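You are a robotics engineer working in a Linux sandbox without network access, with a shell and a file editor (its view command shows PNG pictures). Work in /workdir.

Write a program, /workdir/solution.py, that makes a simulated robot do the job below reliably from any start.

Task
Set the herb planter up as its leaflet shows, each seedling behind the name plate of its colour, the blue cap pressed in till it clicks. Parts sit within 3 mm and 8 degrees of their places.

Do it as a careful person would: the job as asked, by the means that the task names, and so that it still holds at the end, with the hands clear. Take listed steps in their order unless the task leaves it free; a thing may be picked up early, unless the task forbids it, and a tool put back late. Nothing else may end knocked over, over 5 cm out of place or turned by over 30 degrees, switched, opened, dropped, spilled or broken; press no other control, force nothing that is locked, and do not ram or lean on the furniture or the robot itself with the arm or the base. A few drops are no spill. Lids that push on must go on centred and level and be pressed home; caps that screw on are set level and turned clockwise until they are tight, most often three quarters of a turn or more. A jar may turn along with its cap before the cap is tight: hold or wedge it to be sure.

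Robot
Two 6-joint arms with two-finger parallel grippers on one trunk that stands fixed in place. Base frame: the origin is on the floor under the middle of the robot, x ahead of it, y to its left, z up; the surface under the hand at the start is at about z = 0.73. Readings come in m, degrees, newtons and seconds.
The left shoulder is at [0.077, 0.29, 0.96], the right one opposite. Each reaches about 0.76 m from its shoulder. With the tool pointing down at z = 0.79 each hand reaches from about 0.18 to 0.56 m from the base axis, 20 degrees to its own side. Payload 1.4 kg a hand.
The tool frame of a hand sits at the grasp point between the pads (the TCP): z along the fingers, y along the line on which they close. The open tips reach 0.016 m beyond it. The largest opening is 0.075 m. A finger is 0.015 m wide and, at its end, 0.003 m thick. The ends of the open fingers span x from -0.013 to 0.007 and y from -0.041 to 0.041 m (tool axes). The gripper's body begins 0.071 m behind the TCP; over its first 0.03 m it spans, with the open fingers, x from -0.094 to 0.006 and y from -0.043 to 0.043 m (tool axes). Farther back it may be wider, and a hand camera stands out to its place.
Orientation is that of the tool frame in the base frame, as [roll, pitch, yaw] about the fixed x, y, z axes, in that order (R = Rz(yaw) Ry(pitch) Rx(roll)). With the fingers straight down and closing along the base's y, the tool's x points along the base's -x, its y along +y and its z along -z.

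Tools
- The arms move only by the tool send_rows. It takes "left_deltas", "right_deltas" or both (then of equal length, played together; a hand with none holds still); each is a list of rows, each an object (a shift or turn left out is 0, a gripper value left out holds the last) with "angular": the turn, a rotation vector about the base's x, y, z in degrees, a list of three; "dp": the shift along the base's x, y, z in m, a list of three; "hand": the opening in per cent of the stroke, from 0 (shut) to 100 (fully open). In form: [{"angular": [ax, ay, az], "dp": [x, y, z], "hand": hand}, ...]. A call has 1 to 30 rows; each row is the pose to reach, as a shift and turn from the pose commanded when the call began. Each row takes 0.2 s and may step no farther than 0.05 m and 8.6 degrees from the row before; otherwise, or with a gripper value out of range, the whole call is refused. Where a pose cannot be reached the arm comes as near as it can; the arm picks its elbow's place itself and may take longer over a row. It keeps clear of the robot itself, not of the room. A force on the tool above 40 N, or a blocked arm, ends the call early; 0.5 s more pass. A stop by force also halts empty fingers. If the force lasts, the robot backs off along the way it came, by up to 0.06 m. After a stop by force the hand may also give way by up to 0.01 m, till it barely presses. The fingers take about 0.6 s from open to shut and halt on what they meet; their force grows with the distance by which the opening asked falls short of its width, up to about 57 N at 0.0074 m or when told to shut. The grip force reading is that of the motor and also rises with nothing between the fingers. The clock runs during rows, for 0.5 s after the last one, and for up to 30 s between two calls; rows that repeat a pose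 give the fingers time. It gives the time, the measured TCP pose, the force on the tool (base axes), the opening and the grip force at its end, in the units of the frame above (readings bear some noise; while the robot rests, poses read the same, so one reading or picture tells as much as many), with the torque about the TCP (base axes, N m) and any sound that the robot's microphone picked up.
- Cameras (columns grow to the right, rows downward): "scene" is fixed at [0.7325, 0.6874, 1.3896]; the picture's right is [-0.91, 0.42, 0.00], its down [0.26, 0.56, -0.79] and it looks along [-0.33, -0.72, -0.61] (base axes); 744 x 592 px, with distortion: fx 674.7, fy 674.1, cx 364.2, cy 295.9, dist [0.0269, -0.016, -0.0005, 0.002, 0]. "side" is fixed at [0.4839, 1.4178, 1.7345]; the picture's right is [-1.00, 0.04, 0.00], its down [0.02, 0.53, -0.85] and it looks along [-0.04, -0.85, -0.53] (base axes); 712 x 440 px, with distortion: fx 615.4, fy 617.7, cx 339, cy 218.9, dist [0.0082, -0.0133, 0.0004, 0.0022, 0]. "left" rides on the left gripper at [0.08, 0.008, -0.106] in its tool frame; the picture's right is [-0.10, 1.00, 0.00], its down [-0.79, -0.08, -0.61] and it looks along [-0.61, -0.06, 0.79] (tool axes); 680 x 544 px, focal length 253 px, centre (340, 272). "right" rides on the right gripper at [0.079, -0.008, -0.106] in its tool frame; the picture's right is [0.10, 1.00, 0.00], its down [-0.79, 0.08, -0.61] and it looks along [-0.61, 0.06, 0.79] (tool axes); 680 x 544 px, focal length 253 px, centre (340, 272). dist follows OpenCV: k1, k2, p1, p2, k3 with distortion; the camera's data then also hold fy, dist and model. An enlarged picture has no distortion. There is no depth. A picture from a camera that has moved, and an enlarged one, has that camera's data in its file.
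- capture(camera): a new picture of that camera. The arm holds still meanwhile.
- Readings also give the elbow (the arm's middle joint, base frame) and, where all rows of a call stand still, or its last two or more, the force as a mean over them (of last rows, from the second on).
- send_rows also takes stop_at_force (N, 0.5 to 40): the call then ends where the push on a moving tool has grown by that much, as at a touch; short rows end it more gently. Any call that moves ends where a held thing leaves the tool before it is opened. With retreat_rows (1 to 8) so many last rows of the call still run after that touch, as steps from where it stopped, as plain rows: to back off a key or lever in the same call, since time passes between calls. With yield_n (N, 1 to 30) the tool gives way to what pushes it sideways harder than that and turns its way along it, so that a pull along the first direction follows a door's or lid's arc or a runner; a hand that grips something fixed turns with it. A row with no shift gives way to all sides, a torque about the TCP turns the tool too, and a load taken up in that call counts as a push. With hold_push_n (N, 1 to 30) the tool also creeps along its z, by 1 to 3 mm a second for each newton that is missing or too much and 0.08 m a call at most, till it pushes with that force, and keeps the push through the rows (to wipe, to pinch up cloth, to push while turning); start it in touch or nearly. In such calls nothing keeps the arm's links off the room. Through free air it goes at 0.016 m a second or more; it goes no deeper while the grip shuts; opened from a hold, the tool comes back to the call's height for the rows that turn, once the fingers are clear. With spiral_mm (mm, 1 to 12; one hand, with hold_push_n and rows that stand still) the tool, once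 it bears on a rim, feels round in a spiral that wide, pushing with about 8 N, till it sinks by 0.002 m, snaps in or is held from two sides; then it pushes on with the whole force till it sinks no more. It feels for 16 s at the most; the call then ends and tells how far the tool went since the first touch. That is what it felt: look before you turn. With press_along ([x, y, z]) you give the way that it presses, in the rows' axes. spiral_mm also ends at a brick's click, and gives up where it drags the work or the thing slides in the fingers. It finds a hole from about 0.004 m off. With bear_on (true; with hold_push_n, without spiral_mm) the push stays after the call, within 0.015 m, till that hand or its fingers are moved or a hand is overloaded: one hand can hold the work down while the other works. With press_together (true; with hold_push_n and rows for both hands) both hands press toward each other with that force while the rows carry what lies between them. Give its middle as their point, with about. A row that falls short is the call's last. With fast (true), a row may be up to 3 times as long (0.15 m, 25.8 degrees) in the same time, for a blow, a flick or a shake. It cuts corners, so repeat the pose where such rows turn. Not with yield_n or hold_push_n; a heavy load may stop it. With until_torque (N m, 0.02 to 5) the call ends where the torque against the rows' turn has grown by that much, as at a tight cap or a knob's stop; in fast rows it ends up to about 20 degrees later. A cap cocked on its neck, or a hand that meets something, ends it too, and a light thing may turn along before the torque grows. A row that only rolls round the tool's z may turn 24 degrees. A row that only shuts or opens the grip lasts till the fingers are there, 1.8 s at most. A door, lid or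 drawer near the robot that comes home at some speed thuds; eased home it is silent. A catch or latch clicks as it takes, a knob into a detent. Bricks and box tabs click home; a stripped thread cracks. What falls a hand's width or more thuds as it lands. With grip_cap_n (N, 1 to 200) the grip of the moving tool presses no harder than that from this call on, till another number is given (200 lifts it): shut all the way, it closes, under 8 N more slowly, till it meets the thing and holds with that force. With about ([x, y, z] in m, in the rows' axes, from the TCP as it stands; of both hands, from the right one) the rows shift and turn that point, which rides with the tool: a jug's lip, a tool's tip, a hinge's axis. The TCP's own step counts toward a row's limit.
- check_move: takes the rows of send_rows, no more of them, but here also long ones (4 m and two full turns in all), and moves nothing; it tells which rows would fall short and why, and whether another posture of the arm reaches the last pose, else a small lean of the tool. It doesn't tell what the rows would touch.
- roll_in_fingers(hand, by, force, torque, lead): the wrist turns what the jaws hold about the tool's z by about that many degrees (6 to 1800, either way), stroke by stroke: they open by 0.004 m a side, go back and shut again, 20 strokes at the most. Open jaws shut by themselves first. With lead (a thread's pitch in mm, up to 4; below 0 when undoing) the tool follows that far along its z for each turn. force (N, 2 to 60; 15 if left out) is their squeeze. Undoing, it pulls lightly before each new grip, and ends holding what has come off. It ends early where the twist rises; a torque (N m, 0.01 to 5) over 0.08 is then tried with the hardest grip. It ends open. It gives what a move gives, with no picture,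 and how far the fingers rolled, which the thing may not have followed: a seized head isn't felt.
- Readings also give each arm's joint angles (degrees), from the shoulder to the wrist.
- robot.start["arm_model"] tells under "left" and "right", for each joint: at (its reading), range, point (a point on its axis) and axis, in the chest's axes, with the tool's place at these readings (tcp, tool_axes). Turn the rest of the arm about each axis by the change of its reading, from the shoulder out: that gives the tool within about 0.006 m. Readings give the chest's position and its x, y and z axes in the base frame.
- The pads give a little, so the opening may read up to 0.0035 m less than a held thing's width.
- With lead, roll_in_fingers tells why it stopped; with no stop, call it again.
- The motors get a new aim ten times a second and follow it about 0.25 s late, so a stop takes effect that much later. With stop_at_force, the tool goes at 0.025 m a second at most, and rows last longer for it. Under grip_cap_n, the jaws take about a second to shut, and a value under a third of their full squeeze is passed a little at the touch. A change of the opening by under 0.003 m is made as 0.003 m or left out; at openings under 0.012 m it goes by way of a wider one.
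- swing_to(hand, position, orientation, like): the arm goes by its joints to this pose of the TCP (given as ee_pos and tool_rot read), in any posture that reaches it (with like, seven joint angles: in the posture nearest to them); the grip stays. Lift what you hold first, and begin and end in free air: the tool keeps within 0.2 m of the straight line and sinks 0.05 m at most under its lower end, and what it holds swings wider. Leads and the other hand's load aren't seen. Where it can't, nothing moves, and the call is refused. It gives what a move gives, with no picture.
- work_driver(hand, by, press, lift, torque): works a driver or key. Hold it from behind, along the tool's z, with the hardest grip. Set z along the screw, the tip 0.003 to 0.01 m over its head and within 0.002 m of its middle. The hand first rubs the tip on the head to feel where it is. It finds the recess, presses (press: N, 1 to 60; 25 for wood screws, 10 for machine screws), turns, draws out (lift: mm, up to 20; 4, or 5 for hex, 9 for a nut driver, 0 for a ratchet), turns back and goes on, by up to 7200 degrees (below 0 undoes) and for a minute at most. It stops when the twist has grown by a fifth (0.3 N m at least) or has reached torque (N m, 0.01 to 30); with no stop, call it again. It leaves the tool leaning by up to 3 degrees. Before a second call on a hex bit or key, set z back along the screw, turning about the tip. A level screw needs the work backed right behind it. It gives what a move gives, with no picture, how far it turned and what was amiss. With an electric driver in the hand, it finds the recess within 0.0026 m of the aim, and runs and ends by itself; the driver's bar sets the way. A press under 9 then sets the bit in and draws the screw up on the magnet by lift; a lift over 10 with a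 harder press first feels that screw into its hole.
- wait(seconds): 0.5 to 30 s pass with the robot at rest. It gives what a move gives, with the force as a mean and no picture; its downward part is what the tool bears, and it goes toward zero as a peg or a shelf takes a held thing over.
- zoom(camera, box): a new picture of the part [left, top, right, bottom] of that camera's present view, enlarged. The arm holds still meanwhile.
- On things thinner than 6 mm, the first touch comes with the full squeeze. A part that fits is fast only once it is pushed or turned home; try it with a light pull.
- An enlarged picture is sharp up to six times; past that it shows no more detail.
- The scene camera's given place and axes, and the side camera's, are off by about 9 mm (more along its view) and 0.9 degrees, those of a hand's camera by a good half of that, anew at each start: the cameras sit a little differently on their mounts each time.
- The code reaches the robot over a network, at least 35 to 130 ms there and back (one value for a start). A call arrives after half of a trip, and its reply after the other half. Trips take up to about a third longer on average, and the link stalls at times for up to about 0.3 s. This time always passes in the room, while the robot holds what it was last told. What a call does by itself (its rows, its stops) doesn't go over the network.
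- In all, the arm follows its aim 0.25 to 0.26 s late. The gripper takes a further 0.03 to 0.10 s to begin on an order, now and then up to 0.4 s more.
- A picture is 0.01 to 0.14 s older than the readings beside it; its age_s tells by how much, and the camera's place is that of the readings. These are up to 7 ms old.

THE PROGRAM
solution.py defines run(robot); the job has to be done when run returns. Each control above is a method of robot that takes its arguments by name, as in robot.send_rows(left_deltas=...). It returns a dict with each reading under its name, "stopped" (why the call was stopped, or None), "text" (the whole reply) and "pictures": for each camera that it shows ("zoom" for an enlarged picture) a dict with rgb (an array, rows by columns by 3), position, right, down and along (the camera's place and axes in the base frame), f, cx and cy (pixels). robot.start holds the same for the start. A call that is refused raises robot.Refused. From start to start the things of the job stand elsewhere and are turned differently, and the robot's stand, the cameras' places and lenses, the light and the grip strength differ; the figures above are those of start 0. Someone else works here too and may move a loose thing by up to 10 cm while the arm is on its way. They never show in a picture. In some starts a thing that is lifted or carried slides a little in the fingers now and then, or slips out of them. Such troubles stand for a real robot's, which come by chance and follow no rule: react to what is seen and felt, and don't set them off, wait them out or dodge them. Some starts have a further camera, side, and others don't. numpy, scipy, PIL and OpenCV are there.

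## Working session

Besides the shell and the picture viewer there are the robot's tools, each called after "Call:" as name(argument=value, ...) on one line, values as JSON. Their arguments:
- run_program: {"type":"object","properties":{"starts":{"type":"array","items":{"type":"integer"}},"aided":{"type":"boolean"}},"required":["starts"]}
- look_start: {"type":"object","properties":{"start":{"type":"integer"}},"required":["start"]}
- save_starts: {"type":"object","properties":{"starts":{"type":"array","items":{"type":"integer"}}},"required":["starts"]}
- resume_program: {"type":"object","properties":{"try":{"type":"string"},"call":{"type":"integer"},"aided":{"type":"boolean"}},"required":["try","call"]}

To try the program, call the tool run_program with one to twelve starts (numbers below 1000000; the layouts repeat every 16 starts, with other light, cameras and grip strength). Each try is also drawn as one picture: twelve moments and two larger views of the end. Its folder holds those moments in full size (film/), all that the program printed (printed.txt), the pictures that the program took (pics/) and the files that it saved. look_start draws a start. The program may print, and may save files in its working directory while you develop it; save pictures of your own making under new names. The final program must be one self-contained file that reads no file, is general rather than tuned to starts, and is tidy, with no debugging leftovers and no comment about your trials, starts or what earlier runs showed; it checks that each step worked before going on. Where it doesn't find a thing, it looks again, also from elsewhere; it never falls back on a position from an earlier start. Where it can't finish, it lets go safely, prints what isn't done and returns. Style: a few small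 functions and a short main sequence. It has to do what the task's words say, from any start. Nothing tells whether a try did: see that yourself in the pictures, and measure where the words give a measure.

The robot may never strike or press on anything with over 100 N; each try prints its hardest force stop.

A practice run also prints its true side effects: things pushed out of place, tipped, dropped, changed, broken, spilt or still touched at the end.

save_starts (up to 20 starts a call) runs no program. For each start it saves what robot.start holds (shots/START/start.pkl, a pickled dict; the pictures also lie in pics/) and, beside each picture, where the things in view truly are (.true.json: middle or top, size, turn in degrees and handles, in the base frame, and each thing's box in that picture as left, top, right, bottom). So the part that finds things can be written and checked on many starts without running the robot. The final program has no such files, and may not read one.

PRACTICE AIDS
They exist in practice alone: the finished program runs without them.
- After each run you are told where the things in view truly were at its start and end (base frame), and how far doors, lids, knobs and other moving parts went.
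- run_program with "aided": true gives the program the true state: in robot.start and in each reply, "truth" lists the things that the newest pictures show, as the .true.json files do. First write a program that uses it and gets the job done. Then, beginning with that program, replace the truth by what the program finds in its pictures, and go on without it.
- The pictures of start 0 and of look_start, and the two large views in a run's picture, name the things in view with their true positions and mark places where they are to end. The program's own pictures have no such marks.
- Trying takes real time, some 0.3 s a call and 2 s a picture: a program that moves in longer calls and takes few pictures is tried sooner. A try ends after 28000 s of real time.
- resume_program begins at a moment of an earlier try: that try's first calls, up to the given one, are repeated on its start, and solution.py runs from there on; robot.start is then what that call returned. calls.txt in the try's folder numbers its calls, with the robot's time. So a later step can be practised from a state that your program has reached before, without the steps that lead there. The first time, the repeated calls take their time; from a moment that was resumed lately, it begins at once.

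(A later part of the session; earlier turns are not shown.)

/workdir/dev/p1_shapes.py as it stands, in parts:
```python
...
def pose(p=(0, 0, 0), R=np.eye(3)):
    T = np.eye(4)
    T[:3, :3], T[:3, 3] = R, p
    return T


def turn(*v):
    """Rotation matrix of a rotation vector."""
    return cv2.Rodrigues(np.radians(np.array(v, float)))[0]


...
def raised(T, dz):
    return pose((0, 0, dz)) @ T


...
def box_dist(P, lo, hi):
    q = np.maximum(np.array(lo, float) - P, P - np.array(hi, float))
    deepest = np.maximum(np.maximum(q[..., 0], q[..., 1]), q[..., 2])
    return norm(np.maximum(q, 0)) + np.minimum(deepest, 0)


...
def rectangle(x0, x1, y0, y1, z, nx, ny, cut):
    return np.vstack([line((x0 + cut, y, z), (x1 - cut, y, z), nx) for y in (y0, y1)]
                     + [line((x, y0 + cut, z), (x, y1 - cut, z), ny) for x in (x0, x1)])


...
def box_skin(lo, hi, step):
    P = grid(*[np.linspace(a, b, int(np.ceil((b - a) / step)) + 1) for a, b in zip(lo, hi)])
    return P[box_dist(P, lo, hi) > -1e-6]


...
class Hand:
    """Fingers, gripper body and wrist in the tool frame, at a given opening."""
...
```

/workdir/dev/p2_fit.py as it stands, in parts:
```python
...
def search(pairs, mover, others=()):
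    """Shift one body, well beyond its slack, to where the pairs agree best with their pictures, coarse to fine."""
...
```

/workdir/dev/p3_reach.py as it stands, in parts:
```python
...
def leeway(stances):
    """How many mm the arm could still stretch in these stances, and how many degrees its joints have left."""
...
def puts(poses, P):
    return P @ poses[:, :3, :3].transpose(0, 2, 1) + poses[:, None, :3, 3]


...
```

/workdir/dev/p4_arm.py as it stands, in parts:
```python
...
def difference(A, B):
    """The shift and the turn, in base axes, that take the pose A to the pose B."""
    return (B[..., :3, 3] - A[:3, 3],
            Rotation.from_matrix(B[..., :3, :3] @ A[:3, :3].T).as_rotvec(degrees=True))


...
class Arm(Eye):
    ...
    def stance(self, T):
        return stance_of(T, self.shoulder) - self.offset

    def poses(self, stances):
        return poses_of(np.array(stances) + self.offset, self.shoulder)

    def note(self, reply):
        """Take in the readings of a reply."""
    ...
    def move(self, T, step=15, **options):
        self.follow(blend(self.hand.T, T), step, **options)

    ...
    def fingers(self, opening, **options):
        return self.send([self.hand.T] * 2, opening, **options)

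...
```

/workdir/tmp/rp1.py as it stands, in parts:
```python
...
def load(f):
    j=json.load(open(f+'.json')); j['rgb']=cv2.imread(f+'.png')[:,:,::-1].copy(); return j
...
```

View /workdir/tmp/a.png

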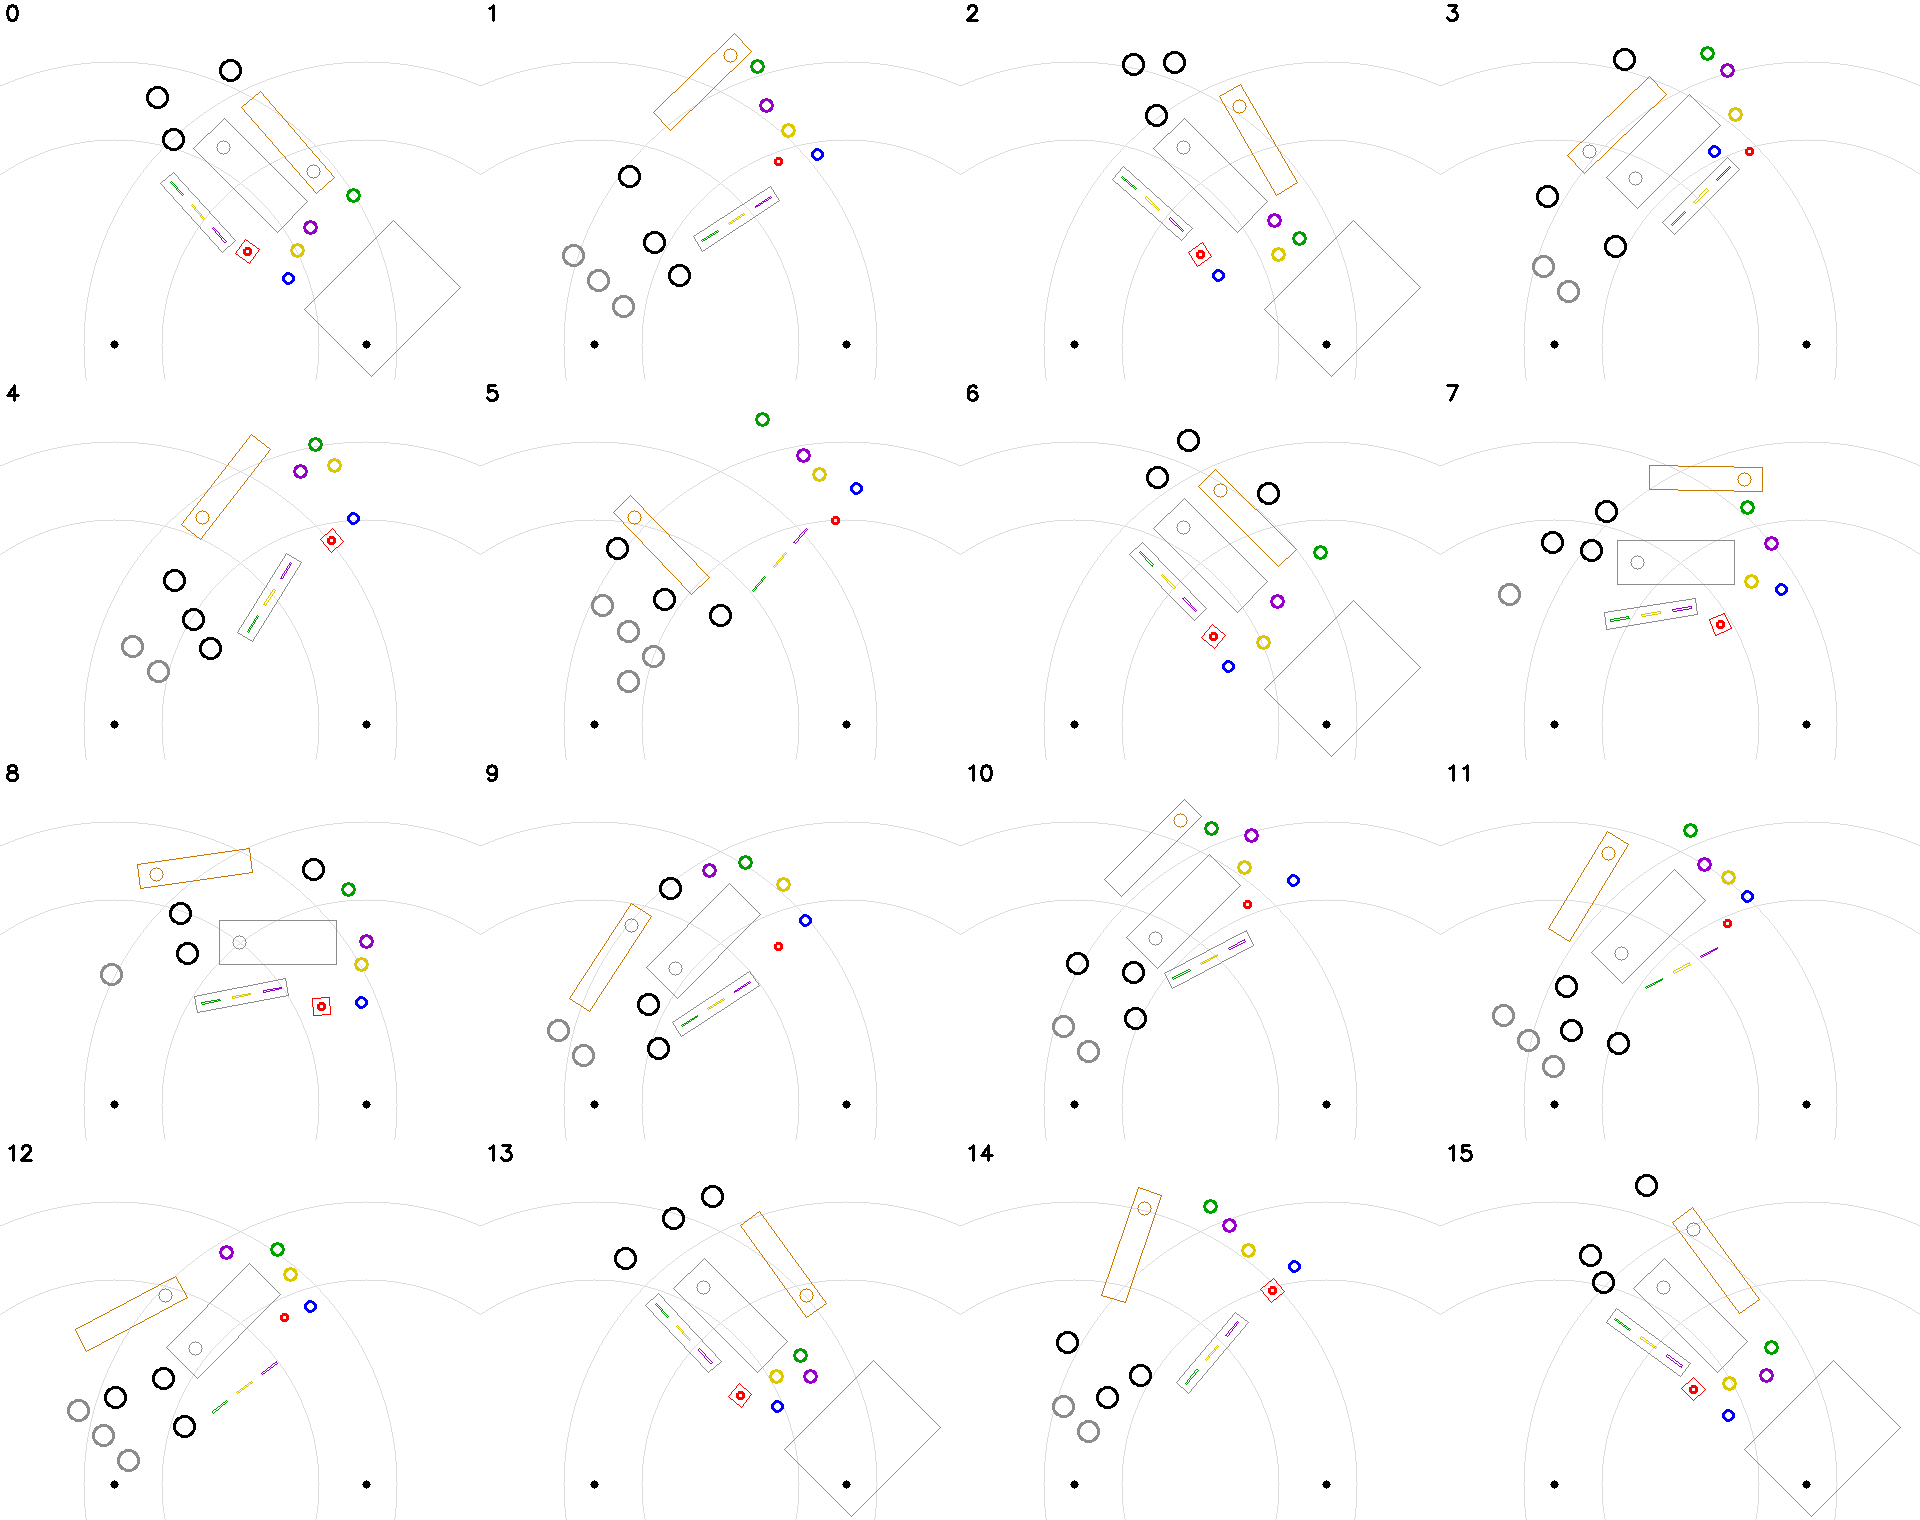

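```bash
cd /workdir; grep -h "^\[[0-9]* [0-9]*s\] cap \| ! " runs/024_start102/log.txt runs/024_start96/log.txt runs/024_start111/log.txt runs/025_start112/log.txt runs/024_start98/log.txt | cut -c1-400; cat tmp/t_self.py | head -40; sed -n 1,12p runs/024_start102/calls.txt
```

```text
[26 515s] cap right final width 27 [ 51.2 378.7 -68.5 205.   -8.3  11.9] [ 42.2 448.2  -4.4 192.4  19.7 -65.7]
[31 583s] cap right final width 27 [ 50.6 365.5 -70.9 204.8  -6.6  11.5] [ 43.5 449.2  -6.6 192.   20.5 -64.4]
[34 625s]   ! stopped in row 7 (right hand): the force on the tool passed its limit at 44 N (the readings are from after the stop); the commanded pose is now the measured one stops so far: 1, the hardest at 44 N | stopped in row 7 (right hand): the force on the tool passed its limit at 44 N (the readings are from after the stop); the commanded pose is now the measured one []
[35 634s]   ! None stops so far: 1, the hardest at 44 N []
[35 636s]   ! None stops so far: 1, the hardest at 44 N []
[35 638s]   ! None stops so far: 1, the hardest at 44 N []
[35 641s]   ! None stops so far: 1, the hardest at 44 N []
[35 645s]   ! None stops so far: 1, the hardest at 44 N []
[36 658s] cap right final width 27 [ 54.3 369.  -70.6 205.2  -3.2   3.9] [ 43.6 448.7  -6.4 191.9  20.6 -64.3]
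[36 664s]   ! None stops so far: 1, the hardest at 44 N []
[37 674s]   ! None stops so far: 1, the hardest at 44 N []
[38 686s]   ! None stops so far: 1, the hardest at 44 N []
[39 696s]   ! None stops so far: 1, the hardest at 44 N []
[40 707s]   ! None stops so far: 1, the hardest at 44 N []
[40 710s]   ! None stops so far: 1, the hardest at 44 N []
[40 712s]   ! None stops so far: 1, the hardest at 44 N []
[40 715s]   ! None stops so far: 1, the hardest at 44 N []
[40 720s]   ! None stops so far: 1, the hardest at 44 N []
[41 736s] cap right final width 27 [ 52.7 365.6 -70.8 205.3  -2.7   2.4] [ 43.5 449.   -6.5 192.   20.5 -64.4]
[41 746s]   ! None stops so far: 1, the hardest at 44 N []
[42 757s]   ! None stops so far: 1, the hardest at 44 N []
[43 769s]   ! None stops so far: 1, the hardest at 44 N []
[44 781s]   ! None stops so far: 1, the hardest at 44 N []
[45 790s]   ! stopped in row 1 (right hand): the force on the tool passed its limit at 40 N (the readings are from after the stop); the commanded pose is now the measured one stops so far: 2, the hardest at 44 N | stopped in row 1 (right hand): the force on the tool passed its limit at 40 N (the readings are from after the stop); the commanded pose is now the measured one []
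[45 793s]   ! None stops so far: 2, the hardest at 44 N []
[45 795s]   ! None stops so far: 2, the hardest at 44 N []
[45 798s]   ! None stops so far: 2, the hardest at 44 N []
[45 803s]   ! None stops so far: 2, the hardest at 44 N []
[46 819s] cap right final width 27 [ 50.  354.  -71.2 204.8  -6.4  11. ] [ 43.5 448.8  -6.9 192.   20.5 -64.3]
[46 827s]   ! None stops so far: 2, the hardest at 44 N []
[47 836s]   ! None stops so far: 2, the hardest at 44 N []
[48 847s]   ! None stops so far: 2, the hardest at 44 N []
[49 861s]   ! None stops so far: 2, the hardest at 44 N []
[50 869s]   ! None stops so far: 2, the hardest at 44 N []
[50 876s]   ! None stops so far: 2, the hardest at 44 N []
[50 883s]   ! None stops so far: 2, the hardest at 44 N []
[51 908s]   ! None stops so far: 2, the hardest at 44 N []
[52 939s]   ! stopped in row 1 (right hand): the force on the tool passed its limit at 40 N (the readings are from after the stop); the commanded pose is now the measured one stops so far: 3, the hardest at 44 N | stopped in row 1 (right hand): the force on the tool passed its limit at 40 N (the readings are from after the stop); the commanded pose is now the measured one []
[52 944s]   ! None stops so far: 3, the hardest at 44 N []
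[53 959s]   ! None stops so far: 3, the hardest at 44 N []
[54 971s]   ! None stops so far: 3, the hardest at 44 N []
[55 982s]   ! None stops so far: 3, the hardest at 44 N []
[56 993s]   ! None stops so far: 3, the hardest at 44 N []
[56 1000s]   ! None stops so far: 3, the hardest at 44 N []
[56 1004s]   ! None stops so far: 3, the hardest at 44 N []
[57 1025s]   ! None stops so far: 3, the hardest at 44 N []
[58 1045s]   ! None stops so far: 3, the hardest at 44 N []
[59 1064s]   ! None stops so far: 3, the hardest at 44 N []
[60 1085s]   ! None stops so far: 3, the hardest at 44 N []
[60 1086s]   ! None stops so far: 3, the hardest at 44 N []
[60 1089s]   ! None stops so far: 3, the hardest at 44 N []
[61 1105s]   ! None stops so far: 3, the hardest at 44 N []
[62 1114s]   ! None stops so far: 3, the hardest at 44 N []
[63 1121s]   ! None stops so far: 3, the hardest at 44 N []
[63 1128s]   ! None stops so far: 3, the hardest at 44 N []
[63 1133s]   ! None stops so far: 3, the hardest at 44 N []
[64 1155s]   ! None stops so far: 3, the hardest at 44 N []
[65 1172s]   ! None stops so far: 3, the hardest at 44 N []
[66 1191s]   ! None stops so far: 3, the hardest at 44 N []
[66 1192s]   ! None stops so far: 3, the hardest at 44 N []
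[66 1195s]   ! None stops so far: 3, the hardest at 44 N []
[66 1197s]   ! None stops so far: 3, the hardest at 44 N []
[67 1212s]   ! None stops so far: 3, the hardest at 44 N []
[67 1217s]   ! None stops so far: 3, the hardest at 44 N []
[68 1225s]   ! None stops so far: 3, the hardest at 44 N []
[69 1231s]   ! None stops so far: 3, the hardest at 44 N []
[70 1239s]   ! None stops so far: 3, the hardest at 44 N []
[70 1249s]   ! None stops so far: 3, the hardest at 44 N []
[70 1251s]   ! None stops so far: 3, the hardest at 44 N []
[70 1253s]   ! None stops so far: 3, the hardest at 44 N []
[71 1270s]   ! None stops so far: 3, the hardest at 44 N []
[72 1277s]   ! None stops so far: 3, the hardest at 44 N []
[73 1283s]   ! None stops so far: 3, the hardest at 44 N []
[74 1292s]   ! None stops so far: 3, the hardest at 44 N []
[74 1300s]   ! None stops so far: 3, the hardest at 44 N []
[74 1306s]   ! None stops so far: 3, the hardest at 44 N []
[75 1325s]   ! None stops so far: 3, the hardest at 44 N []
[76 1343s]   ! None stops so far: 3, the hardest at 44 N []
[76 1345s]   ! None stops so far: 3, the hardest at 44 N []
[76 1348s]   ! None stops so far: 3, the hardest at 44 N []
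[77 1365s]   ! None stops so far: 3, the hardest at 44 N []
[78 1374s]   ! None stops so far: 3, the hardest at 44 N []
[79 1381s]   ! None stops so far: 3, the hardest at 44 N []
[79 1389s]   ! None stops so far: 3, the hardest at 44 N []
[79 1395s]   ! None stops so far: 3, the hardest at 44 N []
[80 1420s]   ! None stops so far: 3, the hardest at 44 N []
[81 1438s]   ! None stops so far: 3, the hardest at 44 N []
[81 1441s]   ! None stops so far: 3, the hardest at 44 N []
[81 1444s]   ! None stops so far: 3, the hardest at 44 N []
[82 1457s]   ! None stops so far: 3, the hardest at 44 N []
[83 1466s]   ! None stops so far: 3, the hardest at 44 N []
[84 1474s]   ! None stops so far: 3, the hardest at 44 N []
[84 1480s]   ! None stops so far: 3, the hardest at 44 N []
[84 1486s]   ! None stops so far: 3, the hardest at 44 N []
[85 1507s]   ! None stops so far: 3, the hardest at 44 N []
[86 1520s]   ! None stops so far: 3, the hardest at 44 N []
[86 1522s]   ! None stops so far: 3, the hardest at 44 N []
[86 1525s]   ! None stops so far: 3, the hardest at 44 N []
[86 1528s]   ! None stops so far: 3, the hardest at 44 N []
[87 1544s]   ! None stops so far: 3, the hardest at 44 N []
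[87 1547s]   ! None stops so far: 3, the hardest at 44 N []
[88 1554s]   ! None stops so far: 3, the hardest at 44 N []
[89 1561s]   ! None stops so far: 3, the hardest at 44 N []
[89 1567s]   ! None stops so far: 3, the hardest at 44 N []
[89 1573s]   ! None stops so far: 3, the hardest at 44 N []
[90 1596s]   ! None stops so far: 3, the hardest at 44 N []
[91 1615s]   ! None stops so far: 3, the hardest at 44 N []
[91 1619s]   ! None stops so far: 3, the hardest at 44 N []
[91 1621s]   ! None stops so far: 3, the hardest at 44 N []
[91 1624s]   ! None stops so far: 3, the hardest at 44 N []
[92 1639s]   ! None stops so far: 3, the hardest at 44 N []
[93 1648s]   ! None stops so far: 3, the hardest at 44 N []
[94 1655s]   ! None stops so far: 3, the hardest at 44 N []
[94 1661s]   ! None stops so far: 3, the hardest at 44 N []
[94 1666s]   ! None stops so far: 3, the hardest at 44 N []
[95 1684s]   ! None stops so far: 3, the hardest at 44 N []
[96 1700s]   ! None stops so far: 3, the hardest at 44 N []
[96 1703s]   ! None stops so far: 3, the hardest at 44 N []
[96 1704s]   ! None stops so far: 3, the hardest at 44 N []
[97 1721s]   ! None stops so far: 3, the hardest at 44 N []
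[32 625s] cap left final width 27 [-58.3 409.8 -56.1 164.5  42.1  65.2] [-49.4 435.4   7.8 133.9  -2.2  -3.5]
[30 649s] cap right final width 27 [ 54.  319.9 -45.3 190.2   2.7 -17.3] [ 39.4 443.5  18.4 185.4   9.  -55.7]
[33 696s]   ! None right hand out of reach, approached as far as the arm can: row 2 (row 2: the arm would meet the robot's body; short by 0.008 m and 1.0 degrees) []
[35 734s] cap left final width 27 [-63.  389.1 -49.8 141.9  14.   15.9] [-48.1 454.1  14.2 140.1   0.2  -0.3]
[23 342s] cap left final width 27 [-55.5 407.1 -64.4 164.1  47.6  67. ] [-48.3 421.6  -0.6 129.1  -1.9  -2.3]
[38 879s] cap right final width 27 [ 35.3 317.1 -67.5 188.1 -26.3  72. ] [ 42.2 443.9  -3.7 191.7  18.1 -61.5]
[45 1028s]   ! stopped in row 1 (right hand): the force on the tool passed its limit at 40 N (the readings are from after the stop); the commanded pose is now the measured one stops so far: 1, the hardest at 40 N | stopped in row 1 (right hand): the force on the tool passed its limit at 40 N (the readings are from after the stop); the commanded pose is now the measured one []
[45 1030s]   ! None stops so far: 1, the hardest at 40 N []
[46 1046s]   ! None stops so far: 1, the hardest at 40 N []
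[47 1057s]   ! None stops so far: 1, the hardest at 40 N []
[48 1064s]   ! None stops so far: 1, the hardest at 40 N []
[48 1071s]   ! None stops so far: 1, the hardest at 40 N []
[48 1076s]   ! None stops so far: 1, the hardest at 40 N []
[49 1095s]   ! None stops so far: 1, the hardest at 40 N []
[50 1113s]   ! None stops so far: 1, the hardest at 40 N []
[51 1129s]   ! None stops so far: 1, the hardest at 40 N []
[52 1150s]   ! None stops so far: 1, the hardest at 40 N []
[52 1151s]   ! None stops so far: 1, the hardest at 40 N []
[52 1153s]   ! None stops so far: 1, the hardest at 40 N []
[53 1169s]   ! None stops so far: 1, the hardest at 40 N []
[53 1173s]   ! None stops so far: 1, the hardest at 40 N []
[54 1183s]   ! None stops so far: 1, the hardest at 40 N []
[55 1191s]   ! None stops so far: 1, the hardest at 40 N []
[55 1199s]   ! None stops so far: 1, the hardest at 40 N []
[55 1204s]   ! None stops so far: 1, the hardest at 40 N []
[55 1232s]   ! None stops so far: 1, the hardest at 40 N []
[55 1234s]   ! None stops so far: 1, the hardest at 40 N []
[55 1241s]   ! None stops so far: 1, the hardest at 40 N []
[56 1269s]   ! None stops so far: 1, the hardest at 40 N []
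[56 1287s]   ! None stops so far: 1, the hardest at 40 N []
[56 1290s]   ! None stops so far: 1, the hardest at 40 N []
[56 1297s]   ! None stops so far: 1, the hardest at 40 N []
[57 1320s]   ! None stops so far: 1, the hardest at 40 N []
[58 1341s]   ! None stops so far: 1, the hardest at 40 N []
[59 1366s]   ! None stops so far: 1, the hardest at 40 N []
[59 1369s]   ! None stops so far: 1, the hardest at 40 N []
[59 1372s]   ! None stops so far: 1, the hardest at 40 N []
[59 1374s]   ! None stops so far: 1, the hardest at 40 N []
[60 1392s]   ! None stops so far: 1, the hardest at 40 N []
[61 1400s]   ! None stops so far: 1, the hardest at 40 N []
[62 1408s]   ! None stops so far: 1, the hardest at 40 N []
[62 1415s]   ! None stops so far: 1, the hardest at 40 N []
[62 1422s]   ! None stops so far: 1, the hardest at 40 N []
[63 1444s]   ! None stops so far: 1, the hardest at 40 N []
[64 1468s]   ! None stops so far: 1, the hardest at 40 N []
[64 1470s]   ! None stops so far: 1, the hardest at 40 N []
[64 1472s]   ! None stops so far: 1, the hardest at 40 N []
[65 1489s]   ! None stops so far: 1, the hardest at 40 N []
[66 1498s]   ! None stops so far: 1, the hardest at 40 N []
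[67 1505s]   ! None stops so far: 1, the hardest at 40 N []
[67 1512s]   ! None stops so far: 1, the hardest at 40 N []
[67 1520s]   ! None stops so far: 1, the hardest at 40 N []
[68 1540s]   ! None stops so far: 1, the hardest at 40 N []
[69 1558s]   ! None stops so far: 1, the hardest at 40 N []
[69 1560s]   ! None stops so far: 1, the hardest at 40 N []
[69 1562s]   ! None stops so far: 1, the hardest at 40 N []
[70 1580s]   ! None stops so far: 1, the hardest at 40 N []
[71 1589s]   ! None stops so far: 1, the hardest at 40 N []
[72 1599s]   ! None stops so far: 1, the hardest at 40 N []
[72 1605s]   ! None stops so far: 1, the hardest at 40 N []
[72 1612s]   ! None stops so far: 1, the hardest at 40 N []
[73 1633s]   ! None stops so far: 1, the hardest at 40 N []
[74 1651s]   ! None stops so far: 1, the hardest at 40 N []
[74 1654s]   ! None stops so far: 1, the hardest at 40 N []
[74 1657s]   ! None stops so far: 1, the hardest at 40 N []
[74 1659s]   ! None stops so far: 1, the hardest at 40 N []
[75 1676s]   ! None stops so far: 1, the hardest at 40 N []
[75 1679s]   ! None stops so far: 1, the hardest at 40 N []
[76 1687s]   ! None stops so far: 1, the hardest at 40 N []
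[77 1694s]   ! None stops so far: 1, the hardest at 40 N []
[78 1703s]   ! None stops so far: 1, the hardest at 40 N []
[78 1709s]   ! None stops so far: 1, the hardest at 40 N []
[78 1715s]   ! None stops so far: 1, the hardest at 40 N []
[79 1741s]   ! None stops so far: 1, the hardest at 40 N []
[80 1756s]   ! None stops so far: 1, the hardest at 40 N []
[81 1770s]   ! None stops so far: 1, the hardest at 40 N []
[81 1774s]   ! None stops so far: 1, the hardest at 40 N []
[81 1775s]   ! None stops so far: 1, the hardest at 40 N []
[82 1790s]   ! None stops so far: 1, the hardest at 40 N []
[83 1797s]   ! None stops so far: 1, the hardest at 40 N []
[84 1804s]   ! None stops so far: 1, the hardest at 40 N []
[84 1809s]   ! None stops so far: 1, the hardest at 40 N []
[84 1814s]   ! None stops so far: 1, the hardest at 40 N []
[85 1829s]   ! None stops so far: 1, the hardest at 40 N []
[86 1845s]   ! None stops so far: 1, the hardest at 40 N []
[86 1848s]   ! None stops so far: 1, the hardest at 40 N []
[86 1850s]   ! None stops so far: 1, the hardest at 40 N []
[87 1862s]   ! None stops so far: 1, the hardest at 40 N []
import sys,pickle,re,collections; sys.path.insert(0,'dev')
from p3_reach import *
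from scipy.optimize import differential_evolution
L=pickle.load(open('runs/009_start5/log.pkl','rb'))
bad=np.array(['body' in t for c,T,t in L]); ok=np.array(['every row' in t for c,T,t in L])
Ts=np.array([T for c,T,t in L]); P=Hand(75).skin; print(len(P)); P=P[::3]
S=(np.einsum('nij,kj->nki',Ts[:,:3,:3],P)+Ts[:,None,:3,3]).astype(np.float32)
def clear(p):
    d1=box_dist(S,(-200,-p[1],p[2]),(p[0],p[1],p[3]))
    d2=box_dist(S,(-200,-p[5],700),(p[4],p[5],p[6]))
    return np.minimum(d1,d2).min(1)
def loss(p):
    d=clear(p); return 4*np.sum(1/(1+np.exp(-np.clip(d[bad]/2,-30,30))))+np.sum(1/(1+np.exp(np.clip(d[ok]/2,-30,30))))
r=differential_evolution(loss,[(120,260),(50,450),(700,850),(820,1000),(50,200),(200,450),(820,1000)],seed=0,maxiter=40,popsize=8,tol=1e-3,polish=False)
print(r.x.round(0),r.fun); d=clear(r.x); print('bad but clear',np.sort(d[bad])[-15:].round(0),'ok but hit',np.sort(d[ok])[:25].round(0),(d[ok]<0).sum())
for k in np.argsort(-d*bad)[:9]: print(L[k][0].round(0),L[k][1][:3,3].round(0),round(d[k]),L[k][2][60:130])
for k in np.argsort(d+1000*~ok)[:3]: print(L[k][0].round(0),L[k][1][:3,3].round(0),round(d[k]),L[k][2][60:130])
1 1.5 s send_rows
2 1.6 s zoom
3 3.0 s send_rows
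4 3.2 s zoom
5 4.9 s send_rows
6 5.1 s zoom
7 6.5 s send_rows
8 6.6 s zoom
9 10.0 s send_rows
10 13.0 s send_rows
11 13.2 s zoom
12 13.3 s zoom
```

```bash
cd /workdir/dev; cp exp.py exp_main.py; cat > exp.py <<'EOF'
from p6_job import *
import pickle
def run(robot):
    rng=np.random.default_rng(1); out=[]
    for side in ('left','right'):
        arm=Arm(robot,side,[]); sg=1 if side=='left' else -1
        arm.move(pose((380,sg*250,1000),turn(0,180,0)))
    for side in ('left','right'):
        other=Arm(robot,'right' if side=='left' else 'left',[])
        sg=1 if side=='left' else -1
        r=robot.wait(seconds=1); arm=Arm(robot,side,[]); arm.note(r); other.note(r)
        other.move(pose((400,-sg*450,1000),turn(0,180,0)))
        arm.move(pose((380,sg*50,950),turn(0,0,-sg*40)@turn(0,180,0))); arm.fingers(51); arm.note(robot.wait(seconds=1))
        n=0
        while n<170:
            R=turn(0,0,rng.uniform(0,360))@turn(0,180-rng.uniform(-36,51),0); y=rng.uniform(-140,20); z=rng.uniform(748,765)
            path=np.array([pose((x,y,z),R) for x in np.arange(320,150,-6.5)])
            st=arm.stance(path); s,j=leeway(st)
            if s.min()<10 or j.min()<3: continue
            n+=1
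            mid=arm.poses([(arm.stance(arm.read)+arm.stance(raised(path[0],120)))/2])[0]
            sh,sp=difference(arm.read,np.array([mid,raised(path[0],120),*path]))
            try: t=robot.check_move(**{side+'_deltas':[{'dp':list(a/1000),'angular':list(b)} for a,b in zip(sh,sp)]})['text']
            except robot.Refused as e: t='REFUSED '+str(e)
            out.append((side,path,t))
        pickle.dump(out,open('probe.pkl','wb'))
EOF
rm limit.txt
```

```text
(no output)
```

Call:
run_program(starts=[6])

```text
start 6: the program ran to its end; ended at 52 s after 352 calls; force stops 0; side effects: none; picture: runs/027_start6/film.png
truly, at the start (base frame, m): planter lid middle [0.552, -0.113, 0.738], turned -135.0 degrees; growing cup middle [0.648, 0.101, 0.752], turned -77.0 degrees; basil seedling middle [0.354, -0.185, 0.772], turned -158.0 degrees; basil name plate middle [0.347, 0.024, 0.754], turned -136.0 degrees; growing cup middle [0.737, 0.028, 0.752], turned 91.0 degrees; chives seedling middle [0.471, -0.287, 0.772], turned -118.0 degrees; chives name plate middle [0.455, 0.128, 0.754], turned -136.0 degrees; growing cup middle [0.61, -0.162, 0.752], turned 64.0 degrees; thyme seedling middle [0.257, -0.15, 0.772], turned 76.0 degrees; thyme name plate middle [0.401, 0.076, 0.754], turned -136.0 degrees; dipstick middle [0.27, -0.032, 0.77], turned -129.0 degrees; filler cap middle [0.2, -0.069, 0.74], turned -115.0 degrees; label rack middle [0.401, 0.076, 0.738], turned -136.0 degrees; dipstick block middle [0.27, -0.032, 0.744], turned -129.0 degrees; planter trough middle [0.464, -0.026, 0.761], turned -135.0 degrees; wooden tray middle [0.17, -0.339, 0.747], turned -135.0 degrees
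truly, at the end (base frame, m): planter lid middle [0.552, -0.113, 0.738], turned -135.0 degrees; growing cup middle [0.648, 0.101, 0.752], turned -77.0 degrees; basil seedling middle [0.354, -0.185, 0.772], turned -158.0 degrees; basil name plate middle [0.347, 0.024, 0.754], turned -136.0 degrees; growing cup middle [0.737, 0.028, 0.752], turned 91.0 degrees; chives seedling middle [0.471, -0.287, 0.772], turned -118.0 degrees; chives name plate middle [0.455, 0.128, 0.754], turned -136.0 degrees; growing cup middle [0.61, -0.162, 0.752], turned 64.0 degrees; thyme seedling middle [0.257, -0.15, 0.772], turned 76.0 degrees; thyme name plate middle [0.401, 0.076, 0.754], turned -136.0 degrees; dipstick middle [0.27, -0.032, 0.77], turned -129.0 degrees; filler cap middle [0.2, -0.069, 0.74], turned -115.0 degrees; planter trough middle [0.464, -0.026, 0.761], turned -135.0 degrees; dipstick block middle [0.27, -0.032, 0.744], turned -129.0 degrees; label rack middle [0.401, 0.076, 0.738], turned -136.0 degrees; plum jar middle [0.689, 0.307, 0.753], turned -153.0 degrees
```

```bash
cd /workdir; cp dev/exp_main.py dev/exp.py; python3 - <<'EOF'
import pickle,collections,re
L=pickle.load(open('runs/027_start6/probe.pkl','rb'))
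for s,p,t in L[:3]+L[200:202]: print(s,t[:700]); print()
print(collections.Counter(re.sub(r'[\d.]+','N',t)[:130] for s,p,t in L).most_common(6))
EOF
```

```text
left left hand would fall short: row 5, 6, 7, 8, 9, 10, 11, 12, 13, 14, 15, 16, 17, 18, 19, 20, 21, 22, 23, 24, 25, 26, 27, 28, 29 (row 5: the arm would meet the robot's body; short by 0.005 m and 0.0 degrees; no clear posture reaches the last pose from here)

left left hand would fall short: row 1, 2, 3, 20, 21, 22, 23, 24, 25, 26, 27, 28, 29 (row 1: joint 4 at its end (1 is at the shoulder); short by 0.008 m and 3.0 degrees; no clear posture reaches the last pose from here)

left left hand would fall short: row 6, 7, 8, 9, 10, 11, 12, 13, 14, 15, 16, 17, 18, 19, 20, 21, 22, 23, 24, 25, 26, 27, 28, 29 (row 6: the arm would meet the robot's body; short by 0.006 m and 0.0 degrees; no clear posture reaches the last pose from here)

right right hand would fall short: row 20, 21, 22, 23, 24, 25, 26, 27, 28, 29 (row 20: the arm would meet the robot's body; short by 0.005 m and 0.0 degrees; no clear posture reaches the last pose from here)

right right hand would fall short: row 12, 13, 14, 15, 16, 17, 18, 19, 20, 21, 22, 23, 24, 25, 26, 27, 28, 29 (row 12: the arm would meet the robot's body; short by 0.003 m and 0.0 degrees; no clear posture reaches the last pose from here)

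[("left hand would fall short: row N, N, N, N, N, N, N, N, N, N, N, N (row N: the arm would meet the robot's body; short by N m and N", 15), ("left hand would fall short: row N, N, N, N, N, N, N, N, N, N, N, N, N, N, N, N, N, N, N (row N: the arm would meet the robot's bod", 15), ("left hand would fall short: row N, N, N, N, N, N, N, N, N, N (row N: the arm would meet the robot's body; short by N m and N degre", 14), ("right hand would fall short: row N, N, N, N, N, N, N, N, N, N (row N: the arm would meet the robot's body; short by N m and N degr", 12), ("right hand would fall short: row N, N, N, N, N, N, N, N, N, N, N (row N: the arm would meet the robot's body; short by N m and N d", 11), ("left hand would fall short: row N, N, N, N, N, N, N, N, N, N, N, N, N (row N: the arm would meet the robot's body; short by N m an", 10)]
```

```bash
cd /workdir; cat > tmp/t_self2.py <<'EOF'
import sys,pickle,re; sys.path.insert(0,'dev')
from p6_job import *
L=pickle.load(open('runs/027_start6/probe.pkl','rb')); D=[]
for s,p,t in L:
    m=re.search(r"\(row (\d+): the arm would meet the robot's body; short by ([\d.]+) m",t)
    if m and int(m[1])>3: D.append((s,pose((1000*float(m[2]),0,0))@p[int(m[1])-3]))
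print(len(D)); H=Hand(51); T=np.array([d[1] for d in D]); P=puts(T,H.skin)
pickle.dump(T,open('tmp/selfT.pkl','wb'))
for top in (852,862,872,880):
    d=box_dist(P,(0,-420,700),(170,420,top)); k=d.argmin(1); c=d.min(1); print(top,np.percentile(c,[0,5,25,50,75,95,100]).round(1))
d=box_dist(P,(0,-420,700),(170,420,872)); k=d.argmin(1); c=d.min(1)
o=np.argsort(c)
for i in list(o[:12])+list(o[12:-12:14])+list(o[-12:]): print(D[i][0][0],T[i,:3,3].round(),'z',T[i,:3,2].round(2)*100,'x',T[i,:3,0].round(2)*100,c[i].round(1),H.skin[k[i]].round(),P[i,k[i]].round())
EOF
python3 tmp/t_self2.py
```

```text
319
852 [-35.2 -19.9  -9.2  -4.8  -1.6   4.1   9.5]
862 [-35.2 -19.9 -10.4  -6.1  -1.8   2.5   8.4]
872 [-35.2 -20.7 -12.9  -6.5  -1.8   2.5   6.4]
880 [-35.2 -23.1 -15.4  -7.7  -1.8   2.5   6.4]
l [290. -37. 753.] z [ 70. -24. -67.] x [-64.  22. -74.] -35.2 [ 104.  -20. -118.] [135.  -4. 756.]
r [ 161. -121.  749.] z [-47.  12. -87.] x [-85.  21.  49.] -29.2 [  7. -28.  16.] [ 141. -145.  739.]
l [232.  14. 755.] z [ 33. -63. -70.] x [-33.  62. -71.] -28.7 [ 104.  -20. -118.] [141. 143. 764.]
l [288. -26. 763.] z [ 64. -39. -66.] x [-57.  34. -75.] -27.0 [ 104.  -20. -118.] [143.  38. 763.]
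r [ 162. -139.  751.] z [-39.   6. -92.] x [-91.  14.  40.] -25.3 [  7. -28.  16.] [ 145. -165.  740.]
r [161. -65. 756.] z [-39.   3. -92.] x [-92.   8.  39.] -23.9 [  7. -28.  16.] [146. -93. 744.]
r [ 168. -131.  761.] z [-47.  14. -87.] x [-84.  25.  49.] -23.7 [  7. -28.  16.] [ 146. -154.  751.]
l [240. -11. 759.] z [ 17. -23. -96.] x [-56.  78. -29.] -23.5 [ 104.  -20. -118.] [146.  86. 842.]
l [ 230. -101.  753.] z [ 23. -47. -85.] x [-37.  77. -52.] -23.2 [ 104.  -20. -118.] [147.  25. 800.]
r [ 174. -119.  757.] z [-46.  29. -84.] x [-71.  44.  55.] -22.7 [  7. -28.  16.] [ 147. -136.  748.]
l [258. -44. 753.] z [ 30. -36. -89.] x [-57.  68. -47.] -21.8 [ 104.  -20. -118.] [148.  56. 809.]
r [167. -96. 755.] z [-37.  -9. -93.] x [-90. -21.  38.] -21.4 [ 7. 28. 16.] [149. -71. 743.]
r [237.   3. 757.] z [ 14.  22. -97.] x [-53. -81. -26.] -21.4 [ 104.   20. -118.] [149. -96. 844.]
r [211. -22. 751.] z [  -1.   -2. -100.] x [-54. -84.   2.] -19.5 [ 89.  20. -99.] [147. -84. 852.]
r [ 236. -104.  762.] z [  9.  10. -99.] x [-67. -73. -13.] -17.2 [ 89.  20. -99.] [ 153. -166.  848.]
r [184. -67. 753.] z [  -5.    1. -100.] x [-95.  29.   5.] -15.8 [ 89. -20. -99.] [ 97. -61. 856.]
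l [186.  -2. 753.] z [  -6.   -2. -100.] x [-92. -38.   6.] -14.2 [ 89. -20. -99.] [117. -52. 858.]
r [264. -99. 754.] z [   9.   -3. -100.] x [-93.  35. -10.] -12.7 [  97.  -20. -109.] [157. -81. 853.]
r [252. -60. 756.] z [   4.    0. -100.] x [-100.   -6.   -4.] -11.3 [ 89.  20. -99.] [159. -46. 852.]
l [306. -53. 753.] z [ 44. -11. -89.] x [-86.  21. -45.] -10.3 [ 104.  -20. -118.] [160. -38. 811.]
l [290. -68. 754.] z [ 25.  11. -96.] x [-88. -39. -28.] -9.2 [ 104.   20. -118.] [ 161. -104.  838.]
r [188. -93. 756.] z [-24.  19. -95.] x [-75.  58.  31.] -7.9 [  7. -28.  16.] [ 162. -108.  743.]
r [ 292. -121.  760.] z [ 32. -21. -92.] x [-77.  51. -39.] -6.8 [ 104.  -20. -118.] [163. -61. 829.]
l [216. -98. 764.] z [   2.   -7. -100.] x [-33.  94.  -7.] -6.3 [  97.  -20. -109.] [163.  -6. 866.]
l [214. -68. 764.] z [  -1.    2. -100.] x [-32.  95.   2.] -5.2 [  7. -50. -57.] [165. -78. 821.]
l [272. -13. 758.] z [   4.    2. -100.] x [92. 38.  4.] -4.5 [-94. -45. -68.] [166.  -8. 823.]
r [210. -27. 759.] z [ -7. -13. -99.] x [-46. -87.  15.] -3.7 [  7.  50. -57.] [166.  -1. 816.]
r [209. -86. 751.] z [-14. -39. -91.] x [-30. -86.  41.] -3.0 [  7.  50. -57.] [167. -53. 806.]
l [220. -69. 759.] z [ -1. -39. -92.] x [  3.  92. -39.] -2.0 [-75. -50. -57.] [ 168. -114.  841.]
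l [263. -50. 763.] z [   4.    6. -100.] x [59. 81.  7.] -1.4 [-94. -45. -68.] [ 169. -103.  825.]
l [221.  -8. 763.] z [-32. -62. -72.] x [ 33.  64. -69.] -0.4 [-75. -50. -57.] [170.   3. 856.]
r [226. -29. 764.] z [-23.  58. -78.] x [ 28. -73. -63.] 0.2 [-75.  50. -57.] [170. -27. 855.]
l [ 238. -114.  748.] z [-20. -36. -91.] x [ 44.  80. -41.] 1.3 [-94. -45. -68.] [ 171. -143.  849.]
l [228. -45. 752.] z [-39. -48. -79.] x [ 50.  61. -62.] 3.5 [-94. -45. -68.] [173. -41. 864.]
l [ 233. -132.  754.] z [-25. -48. -84.] x [ 38.  75. -54.] 3.5 [-75. -50. -57.] [ 174. -137.  843.]
l [232.   9. 751.] z [-39. -43. -82.] x [ 55.  60. -58.] 3.6 [-94. -45. -68.] [174.  12. 861.]
l [237. -42. 764.] z [-37. -37. -85.] x [ 61.  60. -52.] 3.7 [-94. -45. -68.] [174. -41. 871.]
l [234.   2. 763.] z [-39. -40. -83.] x [ 58.  59. -56.] 3.7 [-94. -45. -68.] [174.   5. 872.]
r [218. -86. 751.] z [-44.  61. -65.] x [ 38. -53. -76.] 4.2 [-75.  50. -57.] [ 174. -111.  845.]
l [232. -37. 759.] z [-38. -45. -81.] x [ 52.  62. -59.] 4.3 [-94. -45. -68.] [174. -36. 870.]
l [224. -57. 758.] z [-51. -41. -76.] x [ 59.  47. -65.] 4.6 [-94. -45. -68.] [175. -39. 871.]
l [228. -24. 754.] z [-52. -31. -80.] x [ 68.  41. -60.] 5.1 [-94. -45. -68.] [175.  -3. 865.]
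l [ 230. -105.  758.] z [-46. -38. -80.] x [ 62.  51. -60.] 5.2 [-94. -45. -68.] [175. -92. 869.]
r [236.  -2. 752.] z [-38.  41. -83.] x [ 56. -61. -56.] 5.6 [-94.  45. -68.] [176.  -2. 861.]
l [218. -30. 757.] z [-57. -40. -72.] x [ 59.  41. -69.] 5.8 [-94. -45. -68.] [176.  -5. 871.]
l [208. -37. 755.] z [-64. -44. -64.] x [ 52.  36. -77.] 6.4 [-75. -50. -57.] [176.   2. 849.]
```

```bash
cd /workdir; cat > tmp/t_self3.py <<'EOF'
import sys,pickle,re; sys.path.insert(0,'dev')
from p6_job import *
from scipy.optimize import least_squares
T=pickle.load(open('tmp/selfT.pkl','rb')); H=Hand(51)
def pts(p):
    cam=put(pose((p[5],0,p[6]),turn(0,-37.6,0)),box_skin((-12,-20,-12),(12,20,12),14)*(1,p[7]/20,1))
    body=np.vstack([rectangle(-94,7,-45,45,z,7,6,0)[:,:3] for z in (-68,-84,-100)])
    return np.vstack([H.fingers,body,cam,H.bulk[-30:]])
def clear(p):
    P=puts(T,pts(p)); a=box_dist(P,(0,-420,p[1]),(p[0],420,p[2])); b=box_dist(P,(0,-420,600),(p[3],420,p[2]-20)); d=np.minimum(a,b)-p[4]; return d.min(1),d.argmin(1),P
for m in (0,):
  r=least_squares(lambda p:clear(p)[0],[167,810,852,141,0,87,-116,20],loss='soft_l1',f_scale=2,diff_step=1e-3); print(r.x.round(1)); c,k,P=clear(r.x); print(np.percentile(c,[0,5,25,50,75,95,100]).round(1))
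o=np.argsort(c); Q=pts(r.x)
for i in list(o[:8])+list(o[-8:]): print(T[i,:3,3].round(),'z',T[i,:3,2].round(2)*100,'x',T[i,:3,0].round(2)*100,c[i].round(1),Q[k[i]].round(),P[i,k[i]].round())
for p in ([167,810,852,141,0,87,-116,20],[170,805,855,145,0,87,-116,20],[172,800,860,148,0,87,-116,20]):
  print(p,np.percentile(clear(p)[0],[0,5,25,50,75,95,100]).round(1))
EOF
python3 tmp/t_self3.py
```

```text
[ 173.3  804.   866.6  149.7   -4.7   80.9 -122.5    0.9]
[-9.1 -5.8 -2.3 -0.2  2.3  7.1 10.4]
[284.  12. 759.] z [ 41.  38. -83.] x [61. 56. 56.] -9.1 [ -73.  -21. -160.] [159. -75. 850.]
[232.  14. 755.] z [ 33. -63. -70.] x [-33.  62. -71.] -9.0 [  -0.  -45. -100.] [160.  55. 825.]
[280.  11. 749.] z [ 25. -15. -96.] x [ 81. -50.  29.] -8.6 [ -94.   38. -100.] [158.  42. 817.]
[270. -56. 760.] z [ 24. -31. -92.] x [ 57. -72.  40.] -8.3 [ -87.   45. -100.] [160.  10. 818.]
[258. -19. 758.] z [ 20.  33. -92.] x [47. 79. 39.] -7.7 [ -87.  -45. -100.] [159. -98. 816.]
[ 266. -129.  758.] z [ 21. -28. -94.] x [ 56. -75.  35.] -7.5 [ -87.   45. -100.] [161. -62. 821.]
[ 228. -116.  756.] z [ 25. -70. -67.] x [-23.  63. -74.] -7.5 [  -0.  -45. -100.] [161. -62. 823.]
[288. -61. 764.] z [ 31.  -9. -95.] x [ 91. -26.  32.] -7.4 [ -94.   38. -100.] [161. -63. 828.]
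[234.   2. 763.] z [-39. -40. -83.] x [ 58.  59. -56.] 8.0 [-75. -50. -57.] [177.  16. 853.]
[224. -57. 758.] z [-51. -41. -76.] x [ 59.  47. -65.] 8.3 [-75. -50. -57.] [177. -30. 850.]
[237. -42. 764.] z [-37. -37. -85.] x [ 61.  60. -52.] 8.8 [-75. -50. -57.] [177. -30. 851.]
[218. -30. 757.] z [-57. -40. -72.] x [ 59.  41. -69.] 9.0 [-75. -50. -57.] [178.   3. 850.]
[236.  -2. 752.] z [-38.  41. -83.] x [ 56. -61. -56.] 9.5 [-75.  50. -57.] [178. -13. 842.]
[ 230. -105.  758.] z [-46. -38. -80.] x [ 62.  51. -60.] 9.8 [-75. -50. -57.] [178. -82. 849.]
[ 285. -123.  750.] z [ 30. -25. -92.] x [-70.  60. -39.] 10.1 [  98.   -1. -125.] [179. -35. 827.]
[228. -24. 754.] z [-52. -31. -80.] x [ 68.  41. -60.] 10.4 [-94. -38. -68.] [179.  -9. 865.]
[167, 810, 852, 141, 0, 87, -116, 20] [-16.7  -6.9  -2.6   0.3   3.7   9.3  17.2]
[170, 805, 855, 145, 0, 87, -116, 20] [-19.7 -11.1  -5.8  -3.2  -0.1   5.7  12.2]
[172, 800, 860, 148, 0, 87, -116, 20] [-21.7 -14.2  -8.8  -5.8  -2.5   3.5   7.5]
```

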